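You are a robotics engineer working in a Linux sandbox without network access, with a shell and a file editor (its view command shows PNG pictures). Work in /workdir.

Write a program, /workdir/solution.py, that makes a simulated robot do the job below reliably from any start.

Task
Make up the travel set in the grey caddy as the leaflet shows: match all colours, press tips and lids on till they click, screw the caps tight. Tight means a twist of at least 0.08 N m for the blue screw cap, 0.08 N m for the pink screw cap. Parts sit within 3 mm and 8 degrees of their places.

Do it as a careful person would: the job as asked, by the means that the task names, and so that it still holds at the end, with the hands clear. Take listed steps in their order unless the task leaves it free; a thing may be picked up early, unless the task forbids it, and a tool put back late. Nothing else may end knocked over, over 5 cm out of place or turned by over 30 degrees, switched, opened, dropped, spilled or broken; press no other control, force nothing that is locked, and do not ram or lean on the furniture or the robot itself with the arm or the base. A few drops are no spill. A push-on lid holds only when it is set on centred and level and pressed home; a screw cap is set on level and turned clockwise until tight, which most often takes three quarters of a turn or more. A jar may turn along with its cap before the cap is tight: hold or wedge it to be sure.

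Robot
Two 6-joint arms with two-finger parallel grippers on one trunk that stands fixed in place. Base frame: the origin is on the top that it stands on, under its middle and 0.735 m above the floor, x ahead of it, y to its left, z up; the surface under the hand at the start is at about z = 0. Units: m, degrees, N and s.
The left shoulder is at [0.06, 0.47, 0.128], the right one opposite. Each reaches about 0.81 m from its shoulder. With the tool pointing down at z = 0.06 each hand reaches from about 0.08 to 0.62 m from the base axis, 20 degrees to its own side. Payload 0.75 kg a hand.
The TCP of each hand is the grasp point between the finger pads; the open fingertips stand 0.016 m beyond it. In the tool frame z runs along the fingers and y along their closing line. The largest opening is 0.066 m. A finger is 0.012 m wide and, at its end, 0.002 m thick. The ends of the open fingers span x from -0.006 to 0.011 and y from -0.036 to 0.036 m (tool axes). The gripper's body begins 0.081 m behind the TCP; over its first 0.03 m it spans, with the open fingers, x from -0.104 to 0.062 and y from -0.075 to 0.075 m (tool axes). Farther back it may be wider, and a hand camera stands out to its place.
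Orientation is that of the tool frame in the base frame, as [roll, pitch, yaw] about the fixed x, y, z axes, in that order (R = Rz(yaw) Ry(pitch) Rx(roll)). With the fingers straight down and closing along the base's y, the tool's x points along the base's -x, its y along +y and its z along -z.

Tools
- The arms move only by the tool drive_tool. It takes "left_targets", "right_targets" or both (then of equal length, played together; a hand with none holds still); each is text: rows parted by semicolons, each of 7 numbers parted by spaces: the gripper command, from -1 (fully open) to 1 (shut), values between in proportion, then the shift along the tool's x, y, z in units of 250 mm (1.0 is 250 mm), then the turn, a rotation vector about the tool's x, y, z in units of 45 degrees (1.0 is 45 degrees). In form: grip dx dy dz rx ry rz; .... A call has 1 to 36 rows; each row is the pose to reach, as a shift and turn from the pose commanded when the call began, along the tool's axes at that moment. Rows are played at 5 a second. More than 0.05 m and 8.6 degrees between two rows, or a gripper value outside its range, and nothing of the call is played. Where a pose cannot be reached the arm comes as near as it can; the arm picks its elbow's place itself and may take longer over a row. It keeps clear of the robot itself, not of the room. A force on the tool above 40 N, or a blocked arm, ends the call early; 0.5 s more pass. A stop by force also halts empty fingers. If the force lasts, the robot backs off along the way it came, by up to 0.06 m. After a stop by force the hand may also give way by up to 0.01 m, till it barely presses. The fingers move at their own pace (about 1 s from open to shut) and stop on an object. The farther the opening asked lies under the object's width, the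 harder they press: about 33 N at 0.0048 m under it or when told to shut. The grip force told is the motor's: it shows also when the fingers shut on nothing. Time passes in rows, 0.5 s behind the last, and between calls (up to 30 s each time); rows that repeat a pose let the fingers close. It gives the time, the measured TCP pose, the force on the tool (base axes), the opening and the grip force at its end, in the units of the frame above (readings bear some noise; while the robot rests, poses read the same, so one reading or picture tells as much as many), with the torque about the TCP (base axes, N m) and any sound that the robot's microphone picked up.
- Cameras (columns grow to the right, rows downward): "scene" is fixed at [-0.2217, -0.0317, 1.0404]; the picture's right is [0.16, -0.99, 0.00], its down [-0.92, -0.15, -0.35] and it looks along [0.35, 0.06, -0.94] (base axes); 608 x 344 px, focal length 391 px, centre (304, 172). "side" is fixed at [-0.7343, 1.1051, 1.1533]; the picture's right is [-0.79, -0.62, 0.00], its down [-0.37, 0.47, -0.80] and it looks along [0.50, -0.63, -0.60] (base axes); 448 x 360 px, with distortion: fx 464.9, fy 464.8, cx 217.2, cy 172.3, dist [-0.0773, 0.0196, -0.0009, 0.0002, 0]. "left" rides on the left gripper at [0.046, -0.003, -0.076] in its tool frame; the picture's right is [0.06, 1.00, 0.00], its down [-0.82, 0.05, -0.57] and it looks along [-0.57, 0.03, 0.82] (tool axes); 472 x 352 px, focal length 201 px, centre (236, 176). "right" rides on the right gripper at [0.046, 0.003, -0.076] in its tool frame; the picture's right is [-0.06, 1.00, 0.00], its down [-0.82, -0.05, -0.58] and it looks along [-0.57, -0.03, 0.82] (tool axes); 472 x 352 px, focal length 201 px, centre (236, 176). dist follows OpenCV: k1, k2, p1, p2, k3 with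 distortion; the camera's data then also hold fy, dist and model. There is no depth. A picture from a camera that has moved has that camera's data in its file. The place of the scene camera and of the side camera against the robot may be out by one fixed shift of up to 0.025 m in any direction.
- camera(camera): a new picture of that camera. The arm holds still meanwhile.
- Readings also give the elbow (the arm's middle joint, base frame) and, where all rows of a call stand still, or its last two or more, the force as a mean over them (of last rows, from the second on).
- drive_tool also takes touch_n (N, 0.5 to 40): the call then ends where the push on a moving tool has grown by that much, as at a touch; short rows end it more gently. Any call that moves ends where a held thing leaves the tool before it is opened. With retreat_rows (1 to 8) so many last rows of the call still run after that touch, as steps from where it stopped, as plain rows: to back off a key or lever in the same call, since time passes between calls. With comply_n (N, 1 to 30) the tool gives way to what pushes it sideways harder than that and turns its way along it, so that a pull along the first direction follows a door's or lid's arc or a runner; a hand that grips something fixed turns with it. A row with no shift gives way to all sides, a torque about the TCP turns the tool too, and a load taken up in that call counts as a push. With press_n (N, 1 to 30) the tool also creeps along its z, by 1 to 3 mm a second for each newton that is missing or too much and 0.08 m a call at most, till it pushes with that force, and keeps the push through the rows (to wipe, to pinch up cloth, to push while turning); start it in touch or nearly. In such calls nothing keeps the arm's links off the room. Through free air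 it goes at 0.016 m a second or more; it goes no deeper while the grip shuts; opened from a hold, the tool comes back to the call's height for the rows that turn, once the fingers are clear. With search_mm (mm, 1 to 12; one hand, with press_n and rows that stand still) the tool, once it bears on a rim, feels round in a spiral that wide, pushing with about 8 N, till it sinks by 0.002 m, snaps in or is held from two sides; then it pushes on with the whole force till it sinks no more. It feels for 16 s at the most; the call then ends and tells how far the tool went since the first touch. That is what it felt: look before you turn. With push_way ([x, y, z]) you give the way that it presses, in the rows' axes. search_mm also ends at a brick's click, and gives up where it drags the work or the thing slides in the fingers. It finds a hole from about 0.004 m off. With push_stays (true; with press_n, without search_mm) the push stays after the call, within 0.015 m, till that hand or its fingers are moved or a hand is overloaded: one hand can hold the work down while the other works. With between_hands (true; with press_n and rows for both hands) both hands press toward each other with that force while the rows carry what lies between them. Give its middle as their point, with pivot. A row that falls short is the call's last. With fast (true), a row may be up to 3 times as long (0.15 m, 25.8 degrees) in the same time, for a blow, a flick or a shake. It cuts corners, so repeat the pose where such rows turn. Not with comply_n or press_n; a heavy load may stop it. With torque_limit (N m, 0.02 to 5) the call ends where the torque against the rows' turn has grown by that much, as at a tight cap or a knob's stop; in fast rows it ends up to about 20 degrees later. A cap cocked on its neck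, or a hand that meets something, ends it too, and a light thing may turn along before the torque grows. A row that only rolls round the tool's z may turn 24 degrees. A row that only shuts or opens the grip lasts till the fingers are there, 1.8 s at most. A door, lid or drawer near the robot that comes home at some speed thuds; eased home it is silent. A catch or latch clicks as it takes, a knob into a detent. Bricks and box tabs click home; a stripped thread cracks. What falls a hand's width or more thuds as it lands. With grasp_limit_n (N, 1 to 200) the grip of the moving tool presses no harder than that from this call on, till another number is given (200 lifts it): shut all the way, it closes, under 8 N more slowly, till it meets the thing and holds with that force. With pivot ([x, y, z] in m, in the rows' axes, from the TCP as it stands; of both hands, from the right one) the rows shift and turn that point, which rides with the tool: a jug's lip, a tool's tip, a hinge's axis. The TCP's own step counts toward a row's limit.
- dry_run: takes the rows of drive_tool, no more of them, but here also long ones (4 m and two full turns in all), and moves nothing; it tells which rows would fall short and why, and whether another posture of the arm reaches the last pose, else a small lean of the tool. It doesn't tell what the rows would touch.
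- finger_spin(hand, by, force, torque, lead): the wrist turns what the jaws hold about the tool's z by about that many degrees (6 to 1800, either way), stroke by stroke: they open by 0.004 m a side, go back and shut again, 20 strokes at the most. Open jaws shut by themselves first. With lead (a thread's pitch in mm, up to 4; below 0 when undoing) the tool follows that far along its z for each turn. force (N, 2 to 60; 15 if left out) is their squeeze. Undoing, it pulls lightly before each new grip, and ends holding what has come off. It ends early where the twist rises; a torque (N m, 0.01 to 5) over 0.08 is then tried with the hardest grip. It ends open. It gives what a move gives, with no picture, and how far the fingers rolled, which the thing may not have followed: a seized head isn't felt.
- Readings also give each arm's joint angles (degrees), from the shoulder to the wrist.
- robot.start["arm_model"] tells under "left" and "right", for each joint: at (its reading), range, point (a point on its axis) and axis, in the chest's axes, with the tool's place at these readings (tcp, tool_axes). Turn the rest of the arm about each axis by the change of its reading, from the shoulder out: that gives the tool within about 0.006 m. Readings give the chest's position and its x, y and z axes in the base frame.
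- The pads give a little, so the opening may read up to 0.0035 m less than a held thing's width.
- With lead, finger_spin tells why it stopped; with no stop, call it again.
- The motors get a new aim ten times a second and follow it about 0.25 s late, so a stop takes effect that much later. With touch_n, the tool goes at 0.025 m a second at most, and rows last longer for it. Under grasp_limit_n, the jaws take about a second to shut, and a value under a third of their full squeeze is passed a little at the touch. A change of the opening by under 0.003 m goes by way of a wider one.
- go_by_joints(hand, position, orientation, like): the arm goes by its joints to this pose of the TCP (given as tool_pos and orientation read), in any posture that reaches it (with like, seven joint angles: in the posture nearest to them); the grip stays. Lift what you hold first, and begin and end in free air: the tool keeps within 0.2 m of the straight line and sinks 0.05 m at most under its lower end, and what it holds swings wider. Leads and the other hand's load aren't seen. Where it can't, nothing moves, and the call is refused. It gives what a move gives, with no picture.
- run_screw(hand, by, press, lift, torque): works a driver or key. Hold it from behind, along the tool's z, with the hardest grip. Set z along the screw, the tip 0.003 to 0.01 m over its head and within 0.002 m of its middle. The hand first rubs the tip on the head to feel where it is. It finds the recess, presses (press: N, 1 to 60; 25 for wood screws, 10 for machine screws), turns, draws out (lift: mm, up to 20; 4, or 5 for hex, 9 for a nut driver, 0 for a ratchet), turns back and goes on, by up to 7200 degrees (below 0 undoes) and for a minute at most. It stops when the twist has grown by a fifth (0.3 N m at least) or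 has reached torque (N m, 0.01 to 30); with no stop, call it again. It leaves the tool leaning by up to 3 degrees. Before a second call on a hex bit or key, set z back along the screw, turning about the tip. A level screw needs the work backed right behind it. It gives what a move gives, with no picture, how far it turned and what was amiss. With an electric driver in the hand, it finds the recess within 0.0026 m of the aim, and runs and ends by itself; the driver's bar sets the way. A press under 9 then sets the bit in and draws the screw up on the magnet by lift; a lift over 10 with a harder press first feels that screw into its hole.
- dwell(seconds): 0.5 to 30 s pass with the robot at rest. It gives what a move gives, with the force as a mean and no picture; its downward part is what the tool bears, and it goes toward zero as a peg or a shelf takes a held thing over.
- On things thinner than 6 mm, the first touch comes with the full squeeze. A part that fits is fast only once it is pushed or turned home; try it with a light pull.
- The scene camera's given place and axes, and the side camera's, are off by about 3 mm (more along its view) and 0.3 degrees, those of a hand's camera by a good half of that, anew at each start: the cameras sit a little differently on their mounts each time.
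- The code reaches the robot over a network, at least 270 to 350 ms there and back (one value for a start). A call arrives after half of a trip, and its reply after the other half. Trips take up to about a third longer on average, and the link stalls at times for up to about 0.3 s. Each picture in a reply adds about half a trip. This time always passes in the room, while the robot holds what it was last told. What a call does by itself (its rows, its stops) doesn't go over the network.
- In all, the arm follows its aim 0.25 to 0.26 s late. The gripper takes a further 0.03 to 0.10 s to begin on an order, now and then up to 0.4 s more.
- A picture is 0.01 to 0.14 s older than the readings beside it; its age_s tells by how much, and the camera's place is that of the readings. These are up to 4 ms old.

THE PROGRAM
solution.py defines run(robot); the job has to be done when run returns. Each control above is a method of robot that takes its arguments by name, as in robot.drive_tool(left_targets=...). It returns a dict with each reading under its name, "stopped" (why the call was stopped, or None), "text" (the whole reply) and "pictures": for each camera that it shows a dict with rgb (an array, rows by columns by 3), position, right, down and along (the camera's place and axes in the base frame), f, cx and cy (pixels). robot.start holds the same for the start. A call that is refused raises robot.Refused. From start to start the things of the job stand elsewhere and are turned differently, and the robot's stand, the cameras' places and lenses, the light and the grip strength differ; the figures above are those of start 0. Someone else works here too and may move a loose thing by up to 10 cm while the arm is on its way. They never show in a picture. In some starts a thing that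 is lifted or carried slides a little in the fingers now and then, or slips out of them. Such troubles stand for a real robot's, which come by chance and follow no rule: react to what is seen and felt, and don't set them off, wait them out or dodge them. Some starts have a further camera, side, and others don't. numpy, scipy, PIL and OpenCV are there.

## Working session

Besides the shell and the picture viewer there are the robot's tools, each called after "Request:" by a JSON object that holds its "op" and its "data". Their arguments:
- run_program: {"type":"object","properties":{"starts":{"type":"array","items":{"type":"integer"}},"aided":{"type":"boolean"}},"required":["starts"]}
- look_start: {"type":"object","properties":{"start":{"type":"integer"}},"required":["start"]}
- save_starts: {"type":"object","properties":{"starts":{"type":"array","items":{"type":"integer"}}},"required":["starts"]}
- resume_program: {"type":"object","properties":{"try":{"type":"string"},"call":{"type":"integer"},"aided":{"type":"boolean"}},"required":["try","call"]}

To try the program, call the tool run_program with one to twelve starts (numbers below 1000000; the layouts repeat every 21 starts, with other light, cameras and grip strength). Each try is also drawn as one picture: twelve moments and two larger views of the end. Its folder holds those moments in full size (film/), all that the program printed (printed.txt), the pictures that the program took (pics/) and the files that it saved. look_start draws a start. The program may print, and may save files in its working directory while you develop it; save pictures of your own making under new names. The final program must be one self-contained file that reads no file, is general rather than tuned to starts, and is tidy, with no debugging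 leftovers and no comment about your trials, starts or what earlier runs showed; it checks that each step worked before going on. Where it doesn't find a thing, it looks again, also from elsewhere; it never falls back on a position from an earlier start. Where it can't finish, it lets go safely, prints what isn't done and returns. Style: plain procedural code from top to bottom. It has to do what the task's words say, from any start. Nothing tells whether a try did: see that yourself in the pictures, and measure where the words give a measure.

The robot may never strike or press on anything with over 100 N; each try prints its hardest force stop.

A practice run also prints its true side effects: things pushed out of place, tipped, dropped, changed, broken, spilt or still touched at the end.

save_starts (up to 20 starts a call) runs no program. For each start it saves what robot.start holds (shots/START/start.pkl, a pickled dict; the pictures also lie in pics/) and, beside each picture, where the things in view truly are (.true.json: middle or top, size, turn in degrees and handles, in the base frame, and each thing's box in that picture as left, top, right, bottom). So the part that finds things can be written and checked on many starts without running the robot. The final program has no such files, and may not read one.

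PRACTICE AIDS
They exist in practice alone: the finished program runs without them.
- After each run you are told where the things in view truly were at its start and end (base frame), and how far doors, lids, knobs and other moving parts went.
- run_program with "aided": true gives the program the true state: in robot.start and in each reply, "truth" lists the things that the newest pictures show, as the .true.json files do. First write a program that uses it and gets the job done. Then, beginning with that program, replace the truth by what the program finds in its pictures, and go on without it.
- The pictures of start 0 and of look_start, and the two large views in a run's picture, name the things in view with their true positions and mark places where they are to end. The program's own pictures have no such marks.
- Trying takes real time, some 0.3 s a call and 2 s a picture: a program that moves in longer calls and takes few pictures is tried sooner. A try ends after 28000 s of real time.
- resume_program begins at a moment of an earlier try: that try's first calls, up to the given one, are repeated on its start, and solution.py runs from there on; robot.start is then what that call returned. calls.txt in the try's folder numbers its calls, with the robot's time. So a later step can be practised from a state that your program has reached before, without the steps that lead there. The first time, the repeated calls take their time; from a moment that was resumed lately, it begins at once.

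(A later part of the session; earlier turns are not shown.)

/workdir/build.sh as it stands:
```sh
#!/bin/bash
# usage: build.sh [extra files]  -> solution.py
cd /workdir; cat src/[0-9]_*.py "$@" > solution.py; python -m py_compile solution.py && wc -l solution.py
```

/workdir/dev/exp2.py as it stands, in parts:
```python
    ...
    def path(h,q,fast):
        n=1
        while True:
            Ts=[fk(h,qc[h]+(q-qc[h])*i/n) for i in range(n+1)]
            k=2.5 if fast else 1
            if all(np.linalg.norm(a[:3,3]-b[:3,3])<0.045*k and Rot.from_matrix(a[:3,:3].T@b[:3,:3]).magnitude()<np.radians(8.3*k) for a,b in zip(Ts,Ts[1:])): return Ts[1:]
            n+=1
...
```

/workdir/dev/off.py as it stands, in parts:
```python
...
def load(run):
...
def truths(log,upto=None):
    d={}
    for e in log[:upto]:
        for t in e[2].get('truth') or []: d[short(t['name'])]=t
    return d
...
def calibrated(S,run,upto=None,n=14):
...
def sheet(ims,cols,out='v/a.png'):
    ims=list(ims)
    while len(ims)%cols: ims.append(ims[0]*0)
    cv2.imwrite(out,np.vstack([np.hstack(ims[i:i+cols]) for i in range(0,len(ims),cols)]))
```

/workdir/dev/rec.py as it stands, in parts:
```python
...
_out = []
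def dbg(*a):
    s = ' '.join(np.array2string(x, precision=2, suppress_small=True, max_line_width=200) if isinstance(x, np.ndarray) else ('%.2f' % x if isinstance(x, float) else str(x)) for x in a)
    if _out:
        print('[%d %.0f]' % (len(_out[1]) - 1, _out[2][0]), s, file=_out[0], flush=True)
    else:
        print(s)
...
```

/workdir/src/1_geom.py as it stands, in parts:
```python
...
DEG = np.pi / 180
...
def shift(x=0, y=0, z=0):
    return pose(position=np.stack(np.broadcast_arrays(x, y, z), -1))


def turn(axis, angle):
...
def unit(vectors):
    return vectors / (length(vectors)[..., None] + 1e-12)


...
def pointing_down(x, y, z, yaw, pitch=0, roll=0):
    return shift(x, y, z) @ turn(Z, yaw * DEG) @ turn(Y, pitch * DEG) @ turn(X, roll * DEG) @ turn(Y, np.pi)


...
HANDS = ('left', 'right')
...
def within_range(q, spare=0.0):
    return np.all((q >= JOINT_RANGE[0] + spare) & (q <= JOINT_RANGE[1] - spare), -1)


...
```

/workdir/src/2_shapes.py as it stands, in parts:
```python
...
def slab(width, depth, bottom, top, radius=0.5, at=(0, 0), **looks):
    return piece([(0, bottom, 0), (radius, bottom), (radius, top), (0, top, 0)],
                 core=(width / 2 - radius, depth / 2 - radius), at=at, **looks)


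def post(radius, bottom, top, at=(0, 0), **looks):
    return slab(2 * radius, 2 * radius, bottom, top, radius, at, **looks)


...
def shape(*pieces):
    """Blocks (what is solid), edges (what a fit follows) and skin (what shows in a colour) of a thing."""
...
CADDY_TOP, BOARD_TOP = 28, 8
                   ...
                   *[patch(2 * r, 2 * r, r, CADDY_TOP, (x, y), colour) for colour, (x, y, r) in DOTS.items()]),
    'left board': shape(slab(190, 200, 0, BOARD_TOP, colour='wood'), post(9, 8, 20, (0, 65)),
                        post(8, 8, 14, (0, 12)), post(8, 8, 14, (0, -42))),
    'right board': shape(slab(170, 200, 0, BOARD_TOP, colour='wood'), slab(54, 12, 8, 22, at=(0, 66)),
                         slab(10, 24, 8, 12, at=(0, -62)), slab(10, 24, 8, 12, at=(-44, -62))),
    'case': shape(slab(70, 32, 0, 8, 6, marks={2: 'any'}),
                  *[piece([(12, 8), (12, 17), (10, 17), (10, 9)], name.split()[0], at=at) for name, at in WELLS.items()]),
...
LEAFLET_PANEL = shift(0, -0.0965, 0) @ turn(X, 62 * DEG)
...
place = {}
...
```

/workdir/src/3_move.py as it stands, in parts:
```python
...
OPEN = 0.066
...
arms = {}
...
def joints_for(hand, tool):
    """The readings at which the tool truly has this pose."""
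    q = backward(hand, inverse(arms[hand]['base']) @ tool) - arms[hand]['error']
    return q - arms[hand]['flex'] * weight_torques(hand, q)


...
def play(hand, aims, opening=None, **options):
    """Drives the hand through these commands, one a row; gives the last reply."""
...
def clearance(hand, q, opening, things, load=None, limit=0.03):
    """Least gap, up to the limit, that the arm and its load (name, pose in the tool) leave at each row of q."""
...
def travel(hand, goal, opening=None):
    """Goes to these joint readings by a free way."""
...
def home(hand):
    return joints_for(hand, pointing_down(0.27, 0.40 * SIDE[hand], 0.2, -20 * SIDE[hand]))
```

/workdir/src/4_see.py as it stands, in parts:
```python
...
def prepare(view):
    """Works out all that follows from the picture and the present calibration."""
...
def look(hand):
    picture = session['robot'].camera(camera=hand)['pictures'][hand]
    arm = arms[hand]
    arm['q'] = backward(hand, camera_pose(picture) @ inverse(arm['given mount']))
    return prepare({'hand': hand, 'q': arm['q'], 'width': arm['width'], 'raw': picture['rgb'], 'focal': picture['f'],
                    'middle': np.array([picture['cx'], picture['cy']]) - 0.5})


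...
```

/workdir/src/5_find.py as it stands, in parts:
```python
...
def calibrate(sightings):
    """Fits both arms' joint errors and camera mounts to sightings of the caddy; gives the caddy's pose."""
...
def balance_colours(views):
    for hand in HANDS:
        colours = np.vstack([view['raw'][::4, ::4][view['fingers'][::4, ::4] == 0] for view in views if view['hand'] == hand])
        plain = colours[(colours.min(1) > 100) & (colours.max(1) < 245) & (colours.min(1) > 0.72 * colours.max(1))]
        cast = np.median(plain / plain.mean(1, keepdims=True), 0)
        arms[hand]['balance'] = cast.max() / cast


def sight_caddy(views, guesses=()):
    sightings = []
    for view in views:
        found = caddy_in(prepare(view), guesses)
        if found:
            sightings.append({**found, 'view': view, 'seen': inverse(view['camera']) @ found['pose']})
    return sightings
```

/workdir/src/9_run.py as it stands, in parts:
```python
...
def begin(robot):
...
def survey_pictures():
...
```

```bash
cd /workdir && cat src/3_move.py src/4_see.py
```

```text
# ---------------------------------------------------------------- moving

OPEN = 0.066
STIFFNESS = np.array([43, 250, 230, 10, 55, 10.0])
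FRICTION_BAND = np.array([0.3, 0.6, 0.38, 0.12, 0.12, 0.4]) * DEG
FLEX = np.array([0, -0.01, -0.06, -0.17, -0.17, 0]) * DEG

# Per hand: q (joints as read), aim (joints as commanded), width, error and flex (true joints less those read),
# base (the arm's shift on its stand), mount (the camera on the tool), part (what it holds) and hold (that part's pose in the tool frame).
arms = {}
session = {}


class Trouble(Exception):
    """A step cannot go on as planned."""


def true_joints(hand, q):
    return q + arms[hand]['error'] + arms[hand]['flex'] * weight_torques(hand, q)


def tool_pose(hand, q=None):
    return arms[hand]['base'] @ forward(hand, true_joints(hand, arms[hand]['q'] if q is None else q))


def joints_for(hand, tool):
    """The readings at which the tool truly has this pose."""
    q = backward(hand, inverse(arms[hand]['base']) @ tool) - arms[hand]['error']
    return q - arms[hand]['flex'] * weight_torques(hand, q)


def read_pose(reply, hand):
    return pose(Rotation.from_euler('xyz', reply[hand + '_orientation'], degrees=True).as_matrix(), reply[hand + '_tool_pos'])


def note(reply):
    for hand in HANDS:
        q = backward(hand, read_pose(reply, hand))
        coarse = np.delete(reply[hand + '_joint angles'], 2) * DEG
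        arms[hand]['q'] = q if (abs(q - coarse) < 2 * DEG).all() else coarse
        arms[hand]['width'] = reply[hand + '_grip_width']
        if reply['stopped']:
            arms[hand]['aim'] = None
    return reply


def resting_aim(hand, q, way):
    """The command that brings the soft joints to rest at q when they come along the given way."""
    sag = np.array([0, -0.7 + 0.235 * weight_torques(hand, q)[1], 0.55, 0, 0, 0]) * DEG
    return q - sag + FRICTION_BAND * np.clip(way / (0.3 * DEG), -1, 1)


def known_aim(hand):
    """Rows count from the commanded pose; where that is not known, it is set anew."""
    arm = arms[hand]
    if arm['aim'] is None:
        aim = resting_aim(hand, arm['q'], 0)
        tool = forward(hand, aim)
        angles = Rotation.from_matrix(tool[:3, :3]).as_euler('xyz', degrees=True)
        try:
            note(session['robot'].go_by_joints(hand=hand, position=tool[:3, 3].tolist(), orientation=angles.tolist()))
            arm['aim'] = aim
        except session['robot'].Refused:
            arm['aim'] = arm['q']
    return arm['aim']


def as_rows(hand, start, aims, openings):
    steps = inverse(forward(hand, start)) @ forward(hand, aims)
    grips = np.clip(1 - 2 * np.broadcast_to(openings, len(aims)) / OPEN, -1, 1)
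    rows = np.c_[grips, steps[:, :3, 3] / 0.25, Rotation.from_matrix(steps[:, :3, :3]).as_rotvec(degrees=True) / 45]
    return ';'.join(' '.join('%.6f' % value for value in row) for row in rows)


def play(hand, aims, opening=None, **options):
    """Drives the hand through these commands, one a row; gives the last reply."""
    arm = arms[hand]
    if opening is not None:
        arm['opening'] = opening
    for first in range(0, len(aims), 36):
        batch = np.array(aims[first:first + 36])
        rows = as_rows(hand, known_aim(hand), batch, arm['opening'])
        arm['aim'] = batch[-1]
        reply = note(session['robot'].drive_tool(**{hand + '_targets': rows}, **options))
        if reply['stopped']:
            arm['aim'] = arm['q']
            break
    return reply


def rows_along(hand, corners, stride, swing):
    """Commands along straight joint moves, with the tool's steps under stride and swing, easing into each corner."""
    aims = []
    for a, b in zip(corners, corners[1:]):
        share = np.linspace(0, 1, 41)
        tools = forward(hand, a + (b - a) * share[:, None])
        turns = Rotation.from_matrix(np.swapaxes(tools[:-1, :3, :3], 1, 2) @ tools[1:, :3, :3]).magnitude()
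        effort = np.maximum(length(np.diff(tools[:, :3, 3], axis=0)) / stride, turns / swing)
        effort = np.r_[0, np.cumsum(np.maximum(effort, abs(b - a).max() / 40 / (1.5 * swing)) + 1e-9)]
        count = int(np.ceil(effort[-1] + 0.2))
        marks = np.r_[np.arange(1, count + 1) / count * max(effort[-1] - 0.2, 0.8 * effort[-1]), effort[-1]]
        aims += list(a + (b - a) * np.interp(marks, effort, share)[:, None])
    return aims


def body_balls(hand, q, opening):
    """Centres and radii of balls that fill the arm; the fingers' come first."""
    upper, fore, _, _, tool = (arms[hand]['base'] @ frame for frame in links(hand, true_joints(hand, q)))
    finger = FINGER_BALLS + [0, opening / 2, 0, 0]
    groups = ((tool, np.vstack([finger, finger * [1, -1, 1, 1], HAND_BALLS])), (fore, FORE_BALLS), (upper, UPPER_BALLS))
    return (np.concatenate([mapped(frame, balls[:, :3]) for frame, balls in groups], -2),
            np.concatenate([balls[:, 3] for _, balls in groups]))


def outline_points(name):
    return np.vstack(list(SHAPES[name]['skin'].values()) + [SHAPES[name]['edges'][::6, :6]])[::5, :3]


def clearance(hand, q, opening, things, load=None, limit=0.03):
    """Least gap, up to the limit, that the arm and its load (name, pose in the tool) leave at each row of q."""
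    q = np.atleast_2d(q)
    centres, radii = body_balls(hand, q, opening)
    own = hand + ' base'
    small, on_hand = radii < 0.02, 2 * len(FINGER_BALLS) + len(HAND_BALLS)
    others = {name: frame for name, frame in things.items() if name != own}
    gaps = [distance(centres[:, group], others, limit + radii[group].max()) - radii[group] for group in (small, ~small)]
    gaps.append(distance(centres[:, :on_hand], {own: place[own]}, limit + 0.045) - radii[:on_hand])
    other = HANDS[1 - HANDS.index(hand)]
    far_centres, far_radii = body_balls(other, arms[other]['q'], arms[other]['width'])
    big, far_big = radii > 0.007, far_radii > 0.007
    gaps.append((length(centres[:, big, None] - far_centres[far_big]) - far_radii[far_big]).min(-1) - radii[big] - 0.02)
    bulk = slice(on_hand - len(HAND_BALLS), on_hand - 2)
    gaps.append((length(centres[:, bulk, None] - centres[:, None, -len(UPPER_BALLS):]) - UPPER_BALLS[:, 3]).min(-1) - radii[bulk])
    if load:
        gaps.append(distance(mapped(tool_pose(hand, q) @ load[1], outline_points(load[0])), things, limit))
    return np.minimum(np.hstack(gaps).min(1), limit)


def load_of(hand):
    return (arms[hand]['part'], arms[hand]['hold']) if arms[hand]['part'] else None


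def plan_path(hand, start, goal, opening):
    """Corners of a free way in joint space, or None."""
    load = load_of(hand)
    ends = np.array([start, goal])
    end_gaps = clearance(hand, ends, opening, place, load)
    end_points = tool_pose(hand, ends)[:, :3, 3]

    def free(a, b, margin):
        count = int(np.ceil((abs(b - a) * [0.5, 0.55, 0.45, 0.25, 0.25, 0.12]).sum() / 0.015)) + 1
        q = np.linspace(a, b, count + 1)
        away = length(tool_pose(hand, q)[:, None, :3, 3] - end_points)
        needed = np.minimum(margin, (end_gaps - 0.003 + 0.12 * away).min(1))
        return (clearance(hand, q, opening, place, load) >= needed).all()

    def raised(q, rise, back=0.0):
        tool = tool_pose(hand, q)
        inward = unit(SHOULDER[hand] - tool[:3, 3]) * [1, 1, 0]
        return joints_for(hand, shift(*(inward * back + [0, 0, rise])) @ tool)

    if free(start, goal, 0.025):
        return [start, goal]
    middle = (start + goal) / 2
    routes = [[raised(middle, rise, back)] for rise, back in ((0.05, 0), (0.1, 0.03))]
    for height, back in ((0.13, 0), (0.17, 0.02), (0.22, 0.05)):
        routes.append([raised(q, height - point[Z], back) for q, point in zip(ends, end_points) if point[Z] < height])
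    rng = np.random.default_rng(0)
    for _ in range(60):
        first, second = rng.uniform(0.03, 0.14, 2)
        via = start + (goal - start) * rng.uniform(0, 1, 6) + rng.normal(0, 10 * DEG, 6) * [1, 1, 1, 0, 1, 1]
        routes.append([raised(start, first, rng.uniform(0, 0.05))] * rng.integers(2) + [raised(via, rng.uniform(0, 0.12))]
                      + [raised(goal, second, rng.uniform(0, 0.05))] * rng.integers(2))
    for margin, some in ((0.02, routes[:20]), (0.01, routes)):
        for vias in some:
            corners = [start] + vias + [goal]
            if vias and within_range(np.array(vias)).all() and all(free(a, b, margin) for a, b in zip(corners, corners[1:])):
                return corners
    return None


def travel(hand, goal, opening=None):
    """Goes to these joint readings by a free way."""
    arm = arms[hand]
    start_aim = known_aim(hand)
    width = arm['width'] if opening is None else max(opening, arm['width'])
    corners = plan_path(hand, arm['q'], goal, width)
    if corners is None:
        raise Trouble('there is no free way for the %s arm' % hand)
    aims = [start_aim] + [resting_aim(hand, b, b - a) for a, b in zip(corners, corners[1:])]
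    reply = play(hand, rows_along(hand, aims, 0.075, 19 * DEG), opening, fast=True)
    if reply['stopped']:
        raise Trouble('the %s arm was stopped on its way: %s' % (hand, reply['stopped']))


def home(hand):
    return joints_for(hand, pointing_down(0.27, 0.40 * SIDE[hand], 0.2, -20 * SIDE[hand]))


# ---------------------------------------------------------------- seeing

# A finger's outline as its hand's camera sees it: x, y beyond the pad, z.
FINGER_OUTLINE = np.array([(-1.2, 0, 15.5), (7.2, 0, 15.5), (7.2, 2, 15.5), (25.5, 19, -36), (32, 90, -49), (-13, 90, -62),
                           (-13, 8, -64), (-24, 7.5, -56), (-25, 6.7, -51)]) * MM
# Hue (degrees), its tolerance, and the least and greatest saturation of each colour.
TINTS = {'blue': (213, 22, 0.3, 1.2), 'pink': (324, 32, 0.2, 1.2), 'green': (143, 34, 0.2, 1.2),
         'yellow': (53, 11, 0.52, 1.2), 'wood': (36, 16, 0.18, 0.62)}
RAY_STEPS = np.r_[1:10, np.geomspace(10.5, 260, 24)] * MM


def camera_pose(picture):
    u, _, v = np.linalg.svd(np.array([picture['right'], picture['down'], picture['along']], float).T)
    return pose(u @ v, picture['position'])


def camera_of(view):
    return tool_pose(view['hand'], view['q']) @ arms[view['hand']]['mount']


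def pixels(view, local):
    return local[..., :2] / np.maximum(local[..., 2:], 1e-3) * view['focal'] + view['middle']


def sample(image, at, outside=0, method=cv2.INTER_LINEAR):
    """The image's values at these pixels."""
    flat = np.clip(at, -99, 9999).reshape(-1, 2).astype(np.float32)
    padded = np.vstack([flat, np.zeros((-len(flat) % 512 + 512, 2), np.float32)]).reshape(-1, 512, 2)
    values = cv2.remap(image, padded, None, method, borderValue=(outside,) * 4)
    return values.reshape(-1, *image.shape[2:])[:len(flat)].reshape(at.shape[:-1] + image.shape[2:])


def prepare(view):
    """Works out all that follows from the picture and the present calibration."""
    arm = arms[view['hand']]
    view['camera'] = camera_of(view)
    view['tool'] = tool_pose(view['hand'], view['q'])
    view['rgb'] = np.minimum(view['raw'] * arm['balance'], 255).astype(np.float32)
    fingers = np.zeros(view['rgb'].shape[:2], np.uint8)
    for side in (1, -1):
        outline = (FINGER_OUTLINE + [0, view['width'] / 2, 0]) * [1, side, 1]
        cv2.fillPoly(fingers, [np.round(pixels(view, mapped(inverse(arm['mount']), outline))).astype(np.int32)], 1)
    rim = cv2.dilate(fingers, np.ones((19, 19), np.uint8)) * (view['raw'].max(2) < 70)
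    view['fingers'] = cv2.dilate(np.maximum(cv2.erode(fingers, np.ones((3, 3), np.uint8)), rim), np.ones((3, 3), np.uint8))
    view['tones'] = {}
    return view


def look(hand):
    picture = session['robot'].camera(camera=hand)['pictures'][hand]
    arm = arms[hand]
    arm['q'] = backward(hand, camera_pose(picture) @ inverse(arm['given mount']))
    return prepare({'hand': hand, 'q': arm['q'], 'width': arm['width'], 'raw': picture['rgb'], 'focal': picture['f'],
                    'middle': np.array([picture['cx'], picture['cy']]) - 0.5})


def tone(view, colour):
    """For each pixel: up to 1 where it has this colour, down to -1 where it has not."""
    if colour not in view['tones']:
        hue, saturation, value = cv2.split(cv2.cvtColor(cv2.GaussianBlur(view['rgb'], (0, 0), 0.6), cv2.COLOR_RGB2HSV))
        if colour in TINTS:
            middle, spread, least, most = TINTS[colour]
            terms = [(spread - abs((hue - middle + 180) % 360 - 180)) / 5, (saturation - least) / 0.06,
                     (most - saturation) / 0.06, (value - 35) / 15]
        else:
            grey = (view['fingers'] == 0) & (saturation < 0.15) & (value > 80)
            grey = (grey & (value > 0.75 * np.median(np.r_[value[grey], 190]))).astype(np.float32)
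            small = [cv2.GaussianBlur(image[::4, ::4], (0, 0), 12) for image in (grey * value + 0.19, grey + 0.001)]
            table = cv2.resize(small[0] / small[1], value.shape[::-1])
            terms = {'white': [np.maximum((value - 1.13 * table) / 12, np.minimum((value - 248) / 8, 0.3)), (0.2 - saturation) / 0.06],
                     'paper': [(value - 0.7 * table) / 15, (0.25 - saturation) / 0.06],
                     'dark': [(0.62 * table - value) / 15, (0.45 - saturation) / 0.1]}[colour]
        view['tones'][colour] = np.clip(np.min(terms, 0), -1, 1).astype(np.float32)
    return view['tones'][colour]


def behind_fingers(view, points, at):
    between = abs(mapped(inverse(view['tool']), points)[..., Y]) < view['width'] / 2 + 0.002
    covered = sample(view['fingers'], at, 2, cv2.INTER_NEAREST)
    return (covered == 2) | ((covered == 1) & ~between)


def hidden(view, points, things):
    """Whether one of the things stands between each point and the camera."""
    sight = view['camera'][:3, 3] - points
    steps = np.minimum(RAY_STEPS, length(sight)[:, None])
    return (distance(points[:, None] + unit(sight)[:, None] * steps[..., None], things, 0.0) < -0.4 * MM).any(1)


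def edges_in_view(name, frame, view, things):
    """The edges of a thing that should show: points on it, pixels, outward normals, colour mixes and weights."""
    edges = SHAPES[name]['edges']
    sight = mapped(inverse(frame), view['camera'][:3, 3]) - edges[:, :3]
    first, second = ((edges[:, k:k + 3] * sight).sum(1) > 0 for k in (6, 9))
    edges = edges[np.where(edges[:, 18] == 2, first | second, first != second)]
    outward = np.where(edges[:, 18:] == 2, edges[:, 12:15], unit(edges[:, 6:9] + edges[:, 9:12]))
    seen = inverse(view['camera']) @ frame
    at, ahead, out = (pixels(view, mapped(seen, edges[:, :3] + step)) for step in (0, edges[:, 3:6], outward * 1e-4))
    normals = unit((ahead - at)[:, ::-1] * [1, -1])
    normals *= np.where((normals * (out - at)).sum(1) < 0, -1, 1)[:, None]
    points = mapped(frame, edges[:, :3])
    keep = mapped(seen, edges[:, :3])[:, Z] > 0.02
    for step in (-2.5, 2.5):
        keep &= ~behind_fingers(view, points, at + step * normals)
    keep[keep] = ~hidden(view, points[keep], {**things, name: frame})
    return edges[keep, :3], at[keep], normals[keep], edges[keep, 15:18], np.minimum(length(ahead - at)[keep] / 2, 1.5)


def find_edges(view, at, normals, mixes, reach):
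    """How far along its normal each edge truly lies, and how distinct it is there."""
    steps = np.arange(-reach - 1.5, reach + 1.6, 0.5)
    line = at[:, None] + steps[:, None] * normals[:, None]
    along = normals[:, None, ::-1] * [0.7, -0.7]
    colours = sum(sample(view['rgb'], line + k * along, 0, cv2.INTER_CUBIC) for k in (-1, 0, 1)) / 3
    drops = (2 * (colours[:, 1:-3] - colours[:, 3:-1]) + colours[:, :-4] - colours[:, 4:]) / 4
    slope = np.where(mixes.any(1)[:, None], (drops * mixes[:, None]).sum(2), abs(drops.mean(2)))
    before, peak, after = slope[:, :-2], slope[:, 1:-1], slope[:, 2:]
    steps = steps[3:-3]
    merit = np.sqrt(np.clip(peak - 3, 0, 40)) * np.exp(-(steps / reach) ** 2) * (peak >= before) * (peak >= after)
    best = np.arange(len(at)), merit.argmax(1)
    fine = 0.25 * (before[best] - after[best]) / np.minimum(before[best] - 2 * peak[best] + after[best], -1e-6)
    return steps[best[1]] + np.clip(fine, -0.5, 0.5), np.clip(peak[best] / 14, 0, 1) * (merit[best] > 0)


def fit(name, expected, views, spread, pivot=None, start=None, reaches=(5, 3, 2, 1.5), things=None):
    """Fits a thing to the edges in the views.

    It may move from the expected pose by about spread: mm along and degrees about the axes of pivot. Gives the
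    pose, the share of its edges that were found, their number, and what they tell about the move.
    """
    pivot = pose(position=expected[:3, 3]) if pivot is None else pivot
    things = all_but(name) if things is None else things
    stiffness = np.diag(1 / (np.array(spread) * [MM, MM, MM, DEG, DEG, DEG]) ** 2)
    home_pose = inverse(pivot) @ expected
    move = pose() if start is None else inverse(pivot) @ start @ inverse(home_pose)
    for reach in reaches:
        found = []
        for view in views:
            points, at, normals, mixes, sizes = edges_in_view(name, pivot @ move @ home_pose, view, things)
            along, strength = find_edges(view, at, normals, mixes, reach)
            found.append((view, mapped(home_pose, points), at + along[:, None] * normals, normals, sizes, strength))
        for _ in range(3):
            information, pull, matched, total = np.zeros((6, 6)), np.zeros(6), 0.0, 1e-6
            for view, points, at, normals, sizes, strength in found:
                seen = inverse(view['camera']) @ pivot
                levers = rotated(move, points)
                local = mapped(seen, levers + move[:3, 3])
                misses = ((pixels(view, local) - at) * normals).sum(1)
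                slopes = np.c_[normals, -(normals * local[:, :2]).sum(1) / local[:, 2]] * view['focal'] / local[:, 2:]
                slopes = slopes @ seen[:3, :3]
                rows = np.c_[slopes, np.cross(levers, slopes)]
                weights = sizes * strength / (1 + (misses / (0.3 * reach)) ** 2) / 0.5 ** 2
                information += rows.T @ (rows * weights[:, None])
                pull += rows.T @ (weights * misses)
                matched += (sizes * (strength > 0.3) * (abs(misses) < 0.8)).sum()
                total += sizes.sum()
            move = nudged(move, -np.linalg.solve(information + stiffness, pull + stiffness @ offset(move, pose())))
    return {'pose': pivot @ move @ home_pose, 'share': matched / total, 'count': matched, 'information': information,
            'move': offset(move, pose()) / [MM, MM, MM, DEG, DEG, DEG]}
```

```bash
cd /workdir && cat src/5_find.py src/9_run.py dev/rec.py dev/off.py; cat truth.py 2>/dev/null || cat dev/truth.py
```

```text
# ---------------------------------------------------------------- finding things

def blobs(view, colour, least=4):
    """Middle (pixels) and area of each patch of this colour."""
    mask = ((tone(view, colour) > 0) & (view['fingers'] == 0)).astype(np.uint8)
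    _, _, stats, middles = cv2.connectedComponentsWithStats(mask)
    keep = stats[1:, cv2.CC_STAT_AREA] >= least
    return middles[1:][keep], stats[1:, cv2.CC_STAT_AREA][keep]


def on_level(view, at, height):
    """Where the rays through these pixels meet a level plane."""
    rays = rotated(view['camera'], np.c_[(at - view['middle']) / view['focal'], np.ones(len(at))])
    eye = view['camera'][:3, 3]
    return eye + rays * ((height - eye[Z]) / np.minimum(rays[:, Z], -1e-3))[..., None]


def on_table(points):
    return (points[..., X] > -0.13) & (points[..., X] < 0.52) & (abs(points[..., Y]) < 0.56)


def caddy_in(view, guesses=()):
    """The caddy's pose as this one view has it, found by pairs of its coloured dots; None if it doesn't show."""
    eye, dots, guesses = view['camera'][:3, 3], [], list(guesses)
    for colour in ('blue', 'pink', 'green'):
        at, areas = blobs(view, colour, 3)
        points = on_level(view, at, CADDY_TOP * MM)
        usual = np.pi * (DOTS[colour][2] * MM * view['focal'] / mapped(inverse(view['camera']), points)[:, Z]) ** 2
        keep = on_table(points) & (areas < 2.5 * usual) & (areas > 0.15 * usual)
        dots += [(np.r_[DOTS[colour][:2], CADDY_TOP] * MM, point) for point in points[keep]]
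    for k, (own_a, a) in enumerate(dots):
        for own_b, b in dots[:k]:
            scale = length(own_b - own_a) / length(b - a)
            if 0.82 < scale < 1.22:
                yaw = np.arctan2(*(b - a)[1::-1]) - np.arctan2(*(own_b - own_a)[1::-1])
                guesses.append(shift(*(eye + scale * (a - eye))) @ turn(Z, yaw) @ shift(*-own_a))
    quick = [fit('caddy', guess, [view], (8, 8, 8, 4, 4, 4), reaches=(6, 4), things={}) for guess in guesses]
    best = None
    for trial in sorted(quick, key=lambda trial: -trial['count'])[:3]:
        trial = fit('caddy', trial['pose'], [view], (20, 20, 20, 8, 8, 8), reaches=(5, 3, 3, 2, 1.5), things={})
        if trial['share'] > 0.6 and trial['count'] > (best['count'] if best else 70):
            best = trial
    return best


def calibrate(sightings):
    """Fits both arms' joint errors and camera mounts to sightings of the caddy; gives the caddy's pose."""
    spread = np.r_[[3 * DEG] * 6, [2 * MM] * 3, [0.2 * DEG] * 3, 0.025 * DEG, 0.02 * DEG, 0.12 * DEG, 4 * MM, 4 * MM, 1.5 * MM]
    guess = upright(shift(z=-sightings[0]['pose'][Z, 3]) @ sightings[0]['pose'])

    def adopt(values):
        for hand, own in zip(HANDS, values[:36].reshape(2, 18) * spread):
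            arms[hand].update(error=own[:6], mount=arms[hand]['given mount'] @ nudged(pose(), own[6:12]),
                              flex=FLEX + [0, own[12], own[13], own[14], own[14], 0], base=shift(*own[15:]))
        return nudged(guess, [values[36] * 0.05, values[37] * 0.05, 0, 0, 0, values[38] * 0.2])

    def misses(values):
        caddy, result = adopt(values), [values]
        for hand in HANDS:
            own = [s for s in sightings if s['view']['hand'] == hand]
            if own:
                cameras = tool_pose(hand, np.array([s['view']['q'] for s in own])) @ arms[hand]['mount']
                result += [s['scale'] @ offset(camera @ s['seen'], caddy) for s, camera in zip(own, cameras)]
        return np.concatenate(result)

    for sighting in sightings:
        play_of_joints = jacobian(sighting['view']['hand'], sighting['view']['q'], guess[:3, 3]) * 0.04 * DEG
        doubt = np.linalg.inv(sighting['information'] + np.eye(6)) + play_of_joints @ play_of_joints.T
        sighting['scale'] = np.linalg.cholesky(np.linalg.inv(doubt)).T
    values = least_squares(misses, np.zeros(39), max_nfev=8).x
    values = least_squares(misses, values, loss='soft_l1', max_nfev=10).x
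    for sighting, miss in zip(sorted(sightings, key=lambda s: s['view']['hand']), misses(values)[39:].reshape(-1, 6)):
        sighting['miss'] = length(miss)
    return adopt(values)


def balance_colours(views):
    for hand in HANDS:
        colours = np.vstack([view['raw'][::4, ::4][view['fingers'][::4, ::4] == 0] for view in views if view['hand'] == hand])
        plain = colours[(colours.min(1) > 100) & (colours.max(1) < 245) & (colours.min(1) > 0.72 * colours.max(1))]
        cast = np.median(plain / plain.mean(1, keepdims=True), 0)
        arms[hand]['balance'] = cast.max() / cast


def sight_caddy(views, guesses=()):
    sightings = []
    for view in views:
        found = caddy_in(prepare(view), guesses)
        if found:
            sightings.append({**found, 'view': view, 'seen': inverse(view['camera']) @ found['pose']})
    return sightings


# ---------------------------------------------------------------- the job

# Tool poses of the right hand (x, y, z, yaw, pitch, roll) that show the table, and the caddy from all sides.
SURVEY = ((0.11, -0.17, 0.18, -30, 10, -20), (0.15, 0, 0.16, -30, -20, -10), (0.11, -0.11, 0.16, 75, -20, -20),
          (0.14, -0.22, 0.16, 75, 20, 30), (0.15, -0.06, 0.15, 180, -10, 0), (0.21, -0.08, 0.17, 165, -30, -30),
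          (0.26, -0.26, 0.24, 165, 30, 20))


def begin(robot):
    session.clear()
    session.update(robot=robot, views=[])
    place.clear()
    place.update(FURNITURE, leaflet=shift(0.355, 0, 0) @ turn(Z, -90 * DEG) @ LEAFLET_PANEL)
    for hand in HANDS:
        arms[hand] = {'aim': None, 'error': np.zeros(6), 'flex': np.zeros(6), 'base': pose(), 'balance': np.ones(3, np.float32),
                      'opening': OPEN, 'part': None}
        picture = robot.start['pictures'].get(hand) or robot.camera(camera=hand)['pictures'][hand]
        arms[hand]['mount'] = arms[hand]['given mount'] = inverse(read_pose(robot.start, hand)) @ camera_pose(picture)
    note(robot.start)


def survey_pictures():
    views = []
    for hand in sorted(HANDS, key=lambda hand: -abs(tool_pose(hand)[Y, 3])):
        travel(hand, home(hand), OPEN)
    for hand in HANDS:
        for spot in SURVEY:
            mirrored = np.multiply(spot, (1, -1, 1, -1, 1, -1) if hand == 'left' else 1)
            travel(hand, joints_for(hand, pointing_down(*mirrored)))
            views.append(look(hand))
        travel(hand, home(hand))
    return views


def run(robot):
    begin(robot)
    survey_pictures()


# ======== development only
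import pickle as _pickle, time as _time, traceback as _tb
_out = []
def dbg(*a):
    s = ' '.join(np.array2string(x, precision=2, suppress_small=True, max_line_width=200) if isinstance(x, np.ndarray) else ('%.2f' % x if isinstance(x, float) else str(x)) for x in a)
    if _out:
        print('[%d %.0f]' % (len(_out[1]) - 1, _out[2][0]), s, file=_out[0], flush=True)
    else:
        print(s)
def _slim(r):
    r = dict(r)
    if r.get('pictures'):
        r['pictures'] = {k: {a: b for a, b in p.items() if a != 'rgb'} for k, p in r['pictures'].items()}
    return r
class _Rec:
    def __init__(s, robot):
        s.r = robot; s.start = robot.start; s.Refused = robot.Refused
    def __getattr__(s, name):
        def call(**k):
            try:
                r = getattr(s.r, name)(**k)
            except s.r.Refused as e:
                dbg('REFUSED', name, str(e)[:300]); _out[3].append((len(_out[1]), name, str(e))); raise
            _out[1].append((name, k, _slim(r)))
            _out[2][0] = r.get('t', _out[2][0])
            extra = [l for l in r['text'].split('\n') if l and not l.startswith(('left_', 'right_', 'chest', 't:', 'right joints', 'left joints'))]
            if name != 'camera' and (extra or r['stopped']) and not (name == 'dry_run' and 'short' not in r['text']):
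                dbg('   >', name, ' | '.join(extra)[:400])
            return r
        return call
_job = run
def run(robot):
    _out[:] = [open('dbg.txt', 'w'), [('start', {}, dict(robot.start))], [0.0], []]
    t0, c0 = _time.time(), _time.process_time()
    try:
        (globals().get('experiment') or _job)(_Rec(robot))
    except Exception:
        dbg(_tb.format_exc()); print(_tb.format_exc()[-600:])
    dbg('real %.0f cpu %.0f' % (_time.time() - t0, _time.process_time() - c0))
    _pickle.dump((_out[1], _out[3]), open('log.pkl', 'wb'))
import pickle,glob,sys,time,cv2,numpy as np
np.set_printoptions(precision=2,suppress=True,linewidth=190)
def load(run):
    run=run if run.startswith('runs') else 'runs/'+run
    log,ref=pickle.load(open(run+'/log.pkl','rb'))
    files=sorted(f for f in glob.glob(run+'/pics/*.png') if not f.split('/')[-1].startswith('000'))
    k=0
    for name,kw,r in log[1:]:
        if name=='camera':
            r['pictures'][kw['camera']]['rgb']=cv2.imread(files[k])[...,::-1].copy();r['file']=files[k];k+=1
    return log
NAMES={'travel caddy':'caddy','flat lens case':'case','pocket mirror':'mirror','lens applicator':'applicator','travel set leaflet':'leaflet','first travel set parts board':'left board','second travel set parts board':'right board'}
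def short(n): return NAMES.get(n) or n.split()[0]+' '+n.split()[-1]
def truths(log,upto=None):
    d={}
    for e in log[:upto]:
        for t in e[2].get('truth') or []: d[short(t['name'])]=t
    return d
class Start:
    def __init__(s,log): s.start=log[0][2]
def views_of(S,log,upto=None):
    "S = the solution module"
    S.begin(Start(log));V=[]
    for i,(name,kw,r) in enumerate(log[:upto]):
        if name=='camera':
            class R: camera=staticmethod(lambda camera:r)
            S.session['robot']=R;v=S.look(kw['camera']);v['call']=i;V.append(v)
        elif name not in('start','dry_run'): S.note(r)
    return V
import os
def calibrated(S,run,upto=None,n=14):
    "views with the calibration of the first n pictures (cached)"
    log=load(run);V=views_of(S,log,upto);f='v/cal_%s.pkl'%run.replace('runs/','')
    if not os.path.exists(f):
        S.balance_colours(V[:n]);sg=S.sight_caddy(V[:n]);c=S.calibrate(sg);sg=S.sight_caddy(V[:n],[c]);c=S.calibrate(sg)
        pickle.dump((c,{h:{k:S.arms[h][k] for k in('error','flex','base','mount','balance')} for h in S.HANDS}),open(f,'wb'))
    c,a=pickle.load(open(f,'rb'))
    for h in a: S.arms[h].update(a[h])
    S.place['caddy']=c
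    return log,[S.prepare(v) for v in V]
def true_frame(S,t,tr):
    "truth pose (upright) in the calibrated frame, through the caddy"
    c=tr['caddy'];W=S.place['caddy']@S.inverse(S.shift(*c['centre'][:2],0)@S.turn(2,c['yaw']*S.DEG))
    W=S.shift(*(S.place['caddy'][:2,3]-c['centre'][:2]),0)
    return W@S.shift(*t['centre'][:2],t['foot_top_z'][0])@S.turn(2,t['yaw']*S.DEG)
def overlay(S,v,names,scale=3,box=None,things=None,frames=None):
    im=cv2.resize(v['raw'][...,::-1],None,fx=scale,fy=scale,interpolation=cv2.INTER_CUBIC)
    for n in names:
        T=(frames or {}).get(n,S.place.get(n))
        if T is None: continue
        p,at,nn,mx,sz=S.edges_in_view(n,T,v,S.all_but(n) if things is None else things)
        for a in at: cv2.circle(im,(int((a[0]+0.5)*scale),int((a[1]+0.5)*scale)),1,(0,0,255),-1)
    return im
def patch_of(S,v,n,T,size=240,r=None,things=None,draw=True):
    loc=S.mapped(S.inverse(v['camera'])@T,S.SHAPES[n]['centre']);u=S.pixels(v,loc)
    r=r or int(min(150,max(12,1.25*S.length(S.SHAPES[n]['half'])*201/S.length(loc))));sc=size/(2*r)
    M=np.array([[sc,0,size/2-sc*u[0]],[0,sc,size/2-sc*u[1]]]);im=cv2.warpAffine(np.ascontiguousarray(v['raw'][...,::-1]),M,(size,size),flags=cv2.INTER_CUBIC)
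    if draw:
        for a in S.edges_in_view(n,T,v,S.all_but(n) if things is None else things)[1]: cv2.circle(im,tuple((M@[*a,1]*8).astype(int).tolist()),7,(0,0,255),-1,cv2.LINE_AA,3)
    return im
def sheet(ims,cols,out='v/a.png'):
    ims=list(ims)
    while len(ims)%cols: ims.append(ims[0]*0)
    cv2.imwrite(out,np.vstack([np.hstack(ims[i:i+cols]) for i in range(0,len(ims),cols)]))
import json,glob
def truth(s):
    d={}
    for f in sorted(glob.glob('/workdir/shots/%d/pics/*.true.json'%s)):
        for t in json.load(open(f))['things']: d[t['name']]=t
    return d
```

```bash
cd /workdir && cat > t19.py <<'E'
import sys;sys.path.insert(0,'dev')
from off import *
log=load('006_start5')
tr=truths(log)
for k,t in tr.items(): print(k,{a:b for a,b in t.items() if a not in('name','box')})
E
python t19.py; ls runs; ls runs/003_start0/pics | head -100 | tr '\n' ' '
```

```text
caddy {'centre': [0.15, -0.051, 0.014], 'size': [0.17, 0.104, 0.028], 'yaw': -90.0, 'tilt': 0, 'foot_top_z': [0.0, 0.028]}
blue bottle {'centre': [-0.055, 0.095, 0.033], 'size': [0.026, 0.026, 0.066], 'yaw': 166.0, 'tilt': 0, 'foot_top_z': [0.0, 0.066]}
pink bottle {'centre': [0.094, 0.333, 0.033], 'size': [0.026, 0.026, 0.066], 'yaw': -19.0, 'tilt': 0, 'foot_top_z': [0.0, 0.066]}
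case {'centre': [0.165, -0.343, 0.015], 'size': [0.07, 0.032, 0.017], 'yaw': -28.0, 'tilt': 13, 'foot_top_z': [0.0, 0.03]}
mirror {'centre': [0.215, -0.249, 0.037], 'size': [0.048, 0.004, 0.058], 'yaw': -89.0, 'tilt': 0, 'foot_top_z': [0.008, 0.066]}
applicator {'centre': [0.205, 0.175, 0.038], 'size': [0.012, 0.012, 0.06], 'yaw': -90.0, 'tilt': 0, 'foot_top_z': [0.008, 0.068]}
blue tip {'centre': [0.235, 0.042, 0.006], 'size': [0.015, 0.015, 0.024], 'yaw': 9.0, 'tilt': 104, 'foot_top_z': [-0.006, 0.019]}
blue cap {'centre': [0.184, 0.056, 0.011], 'size': [0.023, 0.023, 0.031], 'yaw': -179.0, 'tilt': 91, 'foot_top_z': [-0.003, 0.025]}
pink tip {'centre': [0.239, 0.145, 0.02], 'size': [0.015, 0.015, 0.024], 'yaw': -19.0, 'tilt': 0, 'foot_top_z': [0.008, 0.032]}
pink cap {'centre': [0.22, 0.238, 0.024], 'size': [0.023, 0.023, 0.031], 'yaw': -142.0, 'tilt': 0, 'foot_top_z': [0.008, 0.039]}
white lid {'centre': [0.246, -0.025, 0.006], 'size': [0.029, 0.029, 0.012], 'yaw': 162.0, 'tilt': 0, 'foot_top_z': [0.0, 0.012]}
green lid {'centre': [-0.052, -0.241, 0.006], 'size': [0.029, 0.029, 0.012], 'yaw': -61.0, 'tilt': 0, 'foot_top_z': [0.0, 0.012]}
leaflet {'centre': [0.391, -0.017, 0.133], 'size': [0.42, 0.193, 0.265], 'yaw': -93.0, 'tilt': 0, 'foot_top_z': [0.0, 0.265]}
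left board {'centre': [0.14, 0.175, 0.01], 'size': [0.19, 0.2, 0.02], 'yaw': -90.0, 'tilt': 0, 'foot_top_z': [0.0, 0.02]}
right board {'centre': [0.149, -0.249, 0.011], 'size': [0.17, 0.2, 0.022], 'yaw': -89.0, 'tilt': 0, 'foot_top_z': [0.0, 0.022]}
002_start0
003_start0
004_start0
004_start13
004_start2
004_start6
005_start0
006_start0
006_start1
006_start2
006_start3
006_start4
006_start5
006_start6
006_start7
006_start8
006_start9
000_left.json 000_left.png 000_right.json 000_right.png 000_scene.json 000_scene.png 000_side.json 000_side.png 002_right.json 002_right.png 005_right.json 005_right.png 007_right.json 007_right.png 009_right.json 009_right.png 012_right.json 012_right.png 015_right.json 015_right.png 017_right.json 017_right.png 020_left.json 020_left.png 022_left.json 022_left.png 024_left.json 024_left.png 025_scene.json 025_scene.png 
```

View /workdir/start0/pics/000_scene.png

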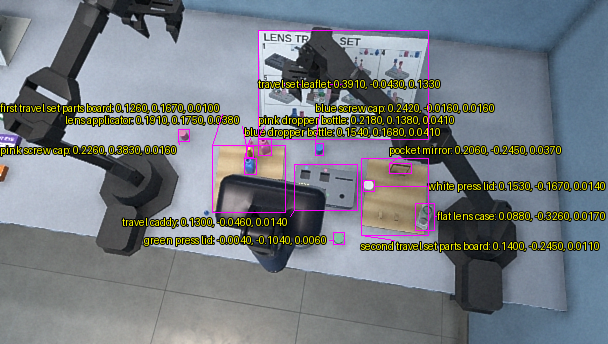

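```bash
cd /workdir && ./build.sh dev/rec.py && cat > t20.py <<'E'
import sys;sys.path.insert(0,'dev')
from off import *
import solution as S
log,V=calibrated(S,sys.argv[1])
sheet([v['raw'][...,::-1] for v in V],4)
E
python t20.py 006_start5
```

```text
879 solution.py
```

View /workdir/v/a.png

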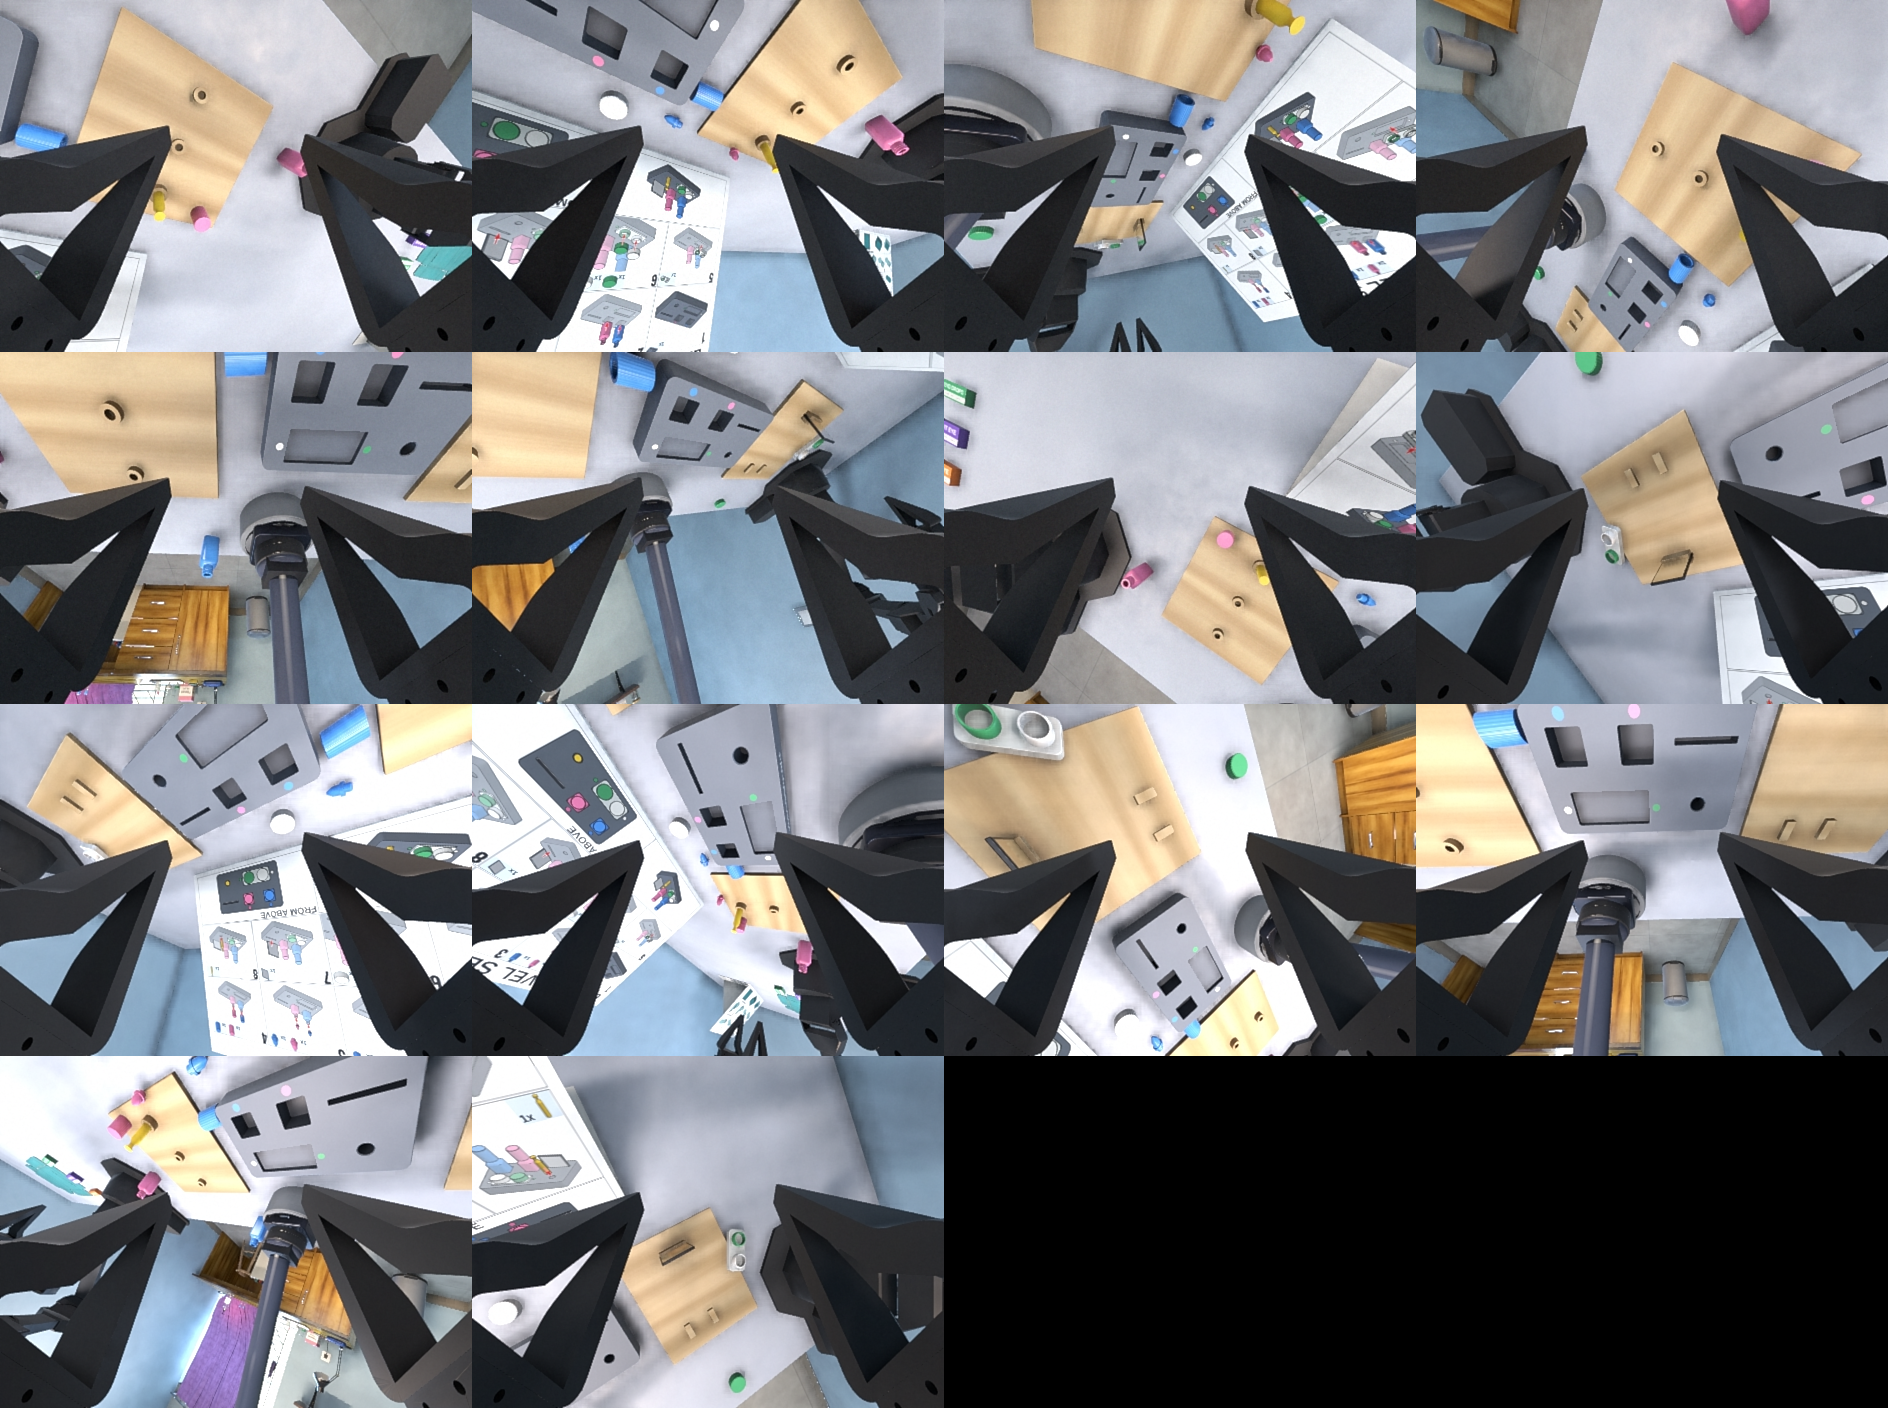

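```bash
cd /workdir && python - <<'E'
import re
s=open('src/2_shapes.py').read()
s=s.replace("""    'left board': shape(slab(190, 200, 0, BOARD_TOP, colour='wood'), post(9, 8, 20, (0, 65)),
                        post(8, 8, 14, (0, 12)), post(8, 8, 14, (0, -42))),
    'right board': shape(slab(170, 200, 0, BOARD_TOP, colour='wood'), slab(54, 12, 8, 22, at=(0, 66)),
                         slab(10, 24, 8, 12, at=(0, -62)), slab(10, 24, 8, 12, at=(-44, -62))),
""","""    'left board': shape(slab(190, 200, 0, BOARD_TOP, colour='wood'), post(9, 8, 20, (0, 65)),
                        post(9, 8, 14, (0, 0)), post(9, 8, 14, (0, -65))),
    'right board': shape(slab(170, 200, 0, BOARD_TOP, colour='wood'), slab(52, 16, 8, 22, at=(0, 66)),
                         slab(10, 25, 8, 13, at=(8, -64)), slab(10, 25, 8, 13, at=(-36, -64))),
""")
open('src/2_shapes.py','w').write(s)
E
cat > dev/x_close.py <<'E'

NAMES={'travel caddy':'caddy','flat lens case':'case','pocket mirror':'mirror','lens applicator':'applicator','travel set leaflet':'leaflet','first travel set parts board':'left board','second travel set parts board':'right board'}
def short(n): return NAMES.get(n) or n.split()[0]+' '+n.split()[-1]
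def all_truth():
    d={}
    for e in _out[1]:
        for t in e[2].get('truth') or []: d[short(t['name'])]=t
    return d
def calibrate_all(views):
    balance_colours(views);sg=sight_caddy(views);c=calibrate(sg);sg=sight_caddy(views,[c]);place['caddy']=calibrate(sg)
    for v in views: prepare(v)
def experiment(robot):
    begin(robot)
    views=survey_pictures()
    calibrate_all(views)
    tr=all_truth();d=place['caddy'][:2,3]-tr['caddy']['centre'][:2]
    for n,t in tr.items():
        if n=='caddy':continue
        T=shift(*(d+t['centre'][:2]),max(0,t['foot_top_z'][0]))@turn(Z,t['yaw']*DEG)
        place[n]=T@LEAFLET_PANEL if n=='leaflet' else T
    rng=np.random.default_rng(1)
    for hand in HANDS:
        for n in ('blue bottle','pink bottle','blue tip','pink tip','blue cap','pink cap','case','green lid','white lid','mirror','applicator'):
            c=np.array([*(d+tr[n]['centre'][:2]),tr[n]['centre'][2]])
            if (c[1]>0)!=(hand=='left'): continue
            got=[]
            for k in range(3000):
                yaw,pitch,roll=rng.uniform(-180,180),rng.uniform(-35,45),rng.uniform(-45,45)
                T=pointing_down(*c,yaw,pitch,roll)@shift(-rng.uniform(-0.005,0.025),0,-rng.uniform(0.0,0.04))
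                q=joints_for(hand,T)
                if not within_range(q,5*DEG) or clearance(hand,q,OPEN,place)[0]<0.014: continue
                e=unit((T@arms[hand]['mount'])[:3,3]-c)
                if any(e@g>0.8 for g,_ in got): continue
                got.append((e,q))
                if len(got)==3:break
            for e,q in sorted(got,key=lambda g:g[1][5]):
                try:
                    travel(hand,q);play(hand,[arms[hand]['aim']]*2);look(hand);dbg('LOOK',n)
                except Trouble as x: dbg(n,x)
        travel(hand,home(hand))
E
./build.sh dev/rec.py dev/x_close.py
```

```text
919 solution.py
```

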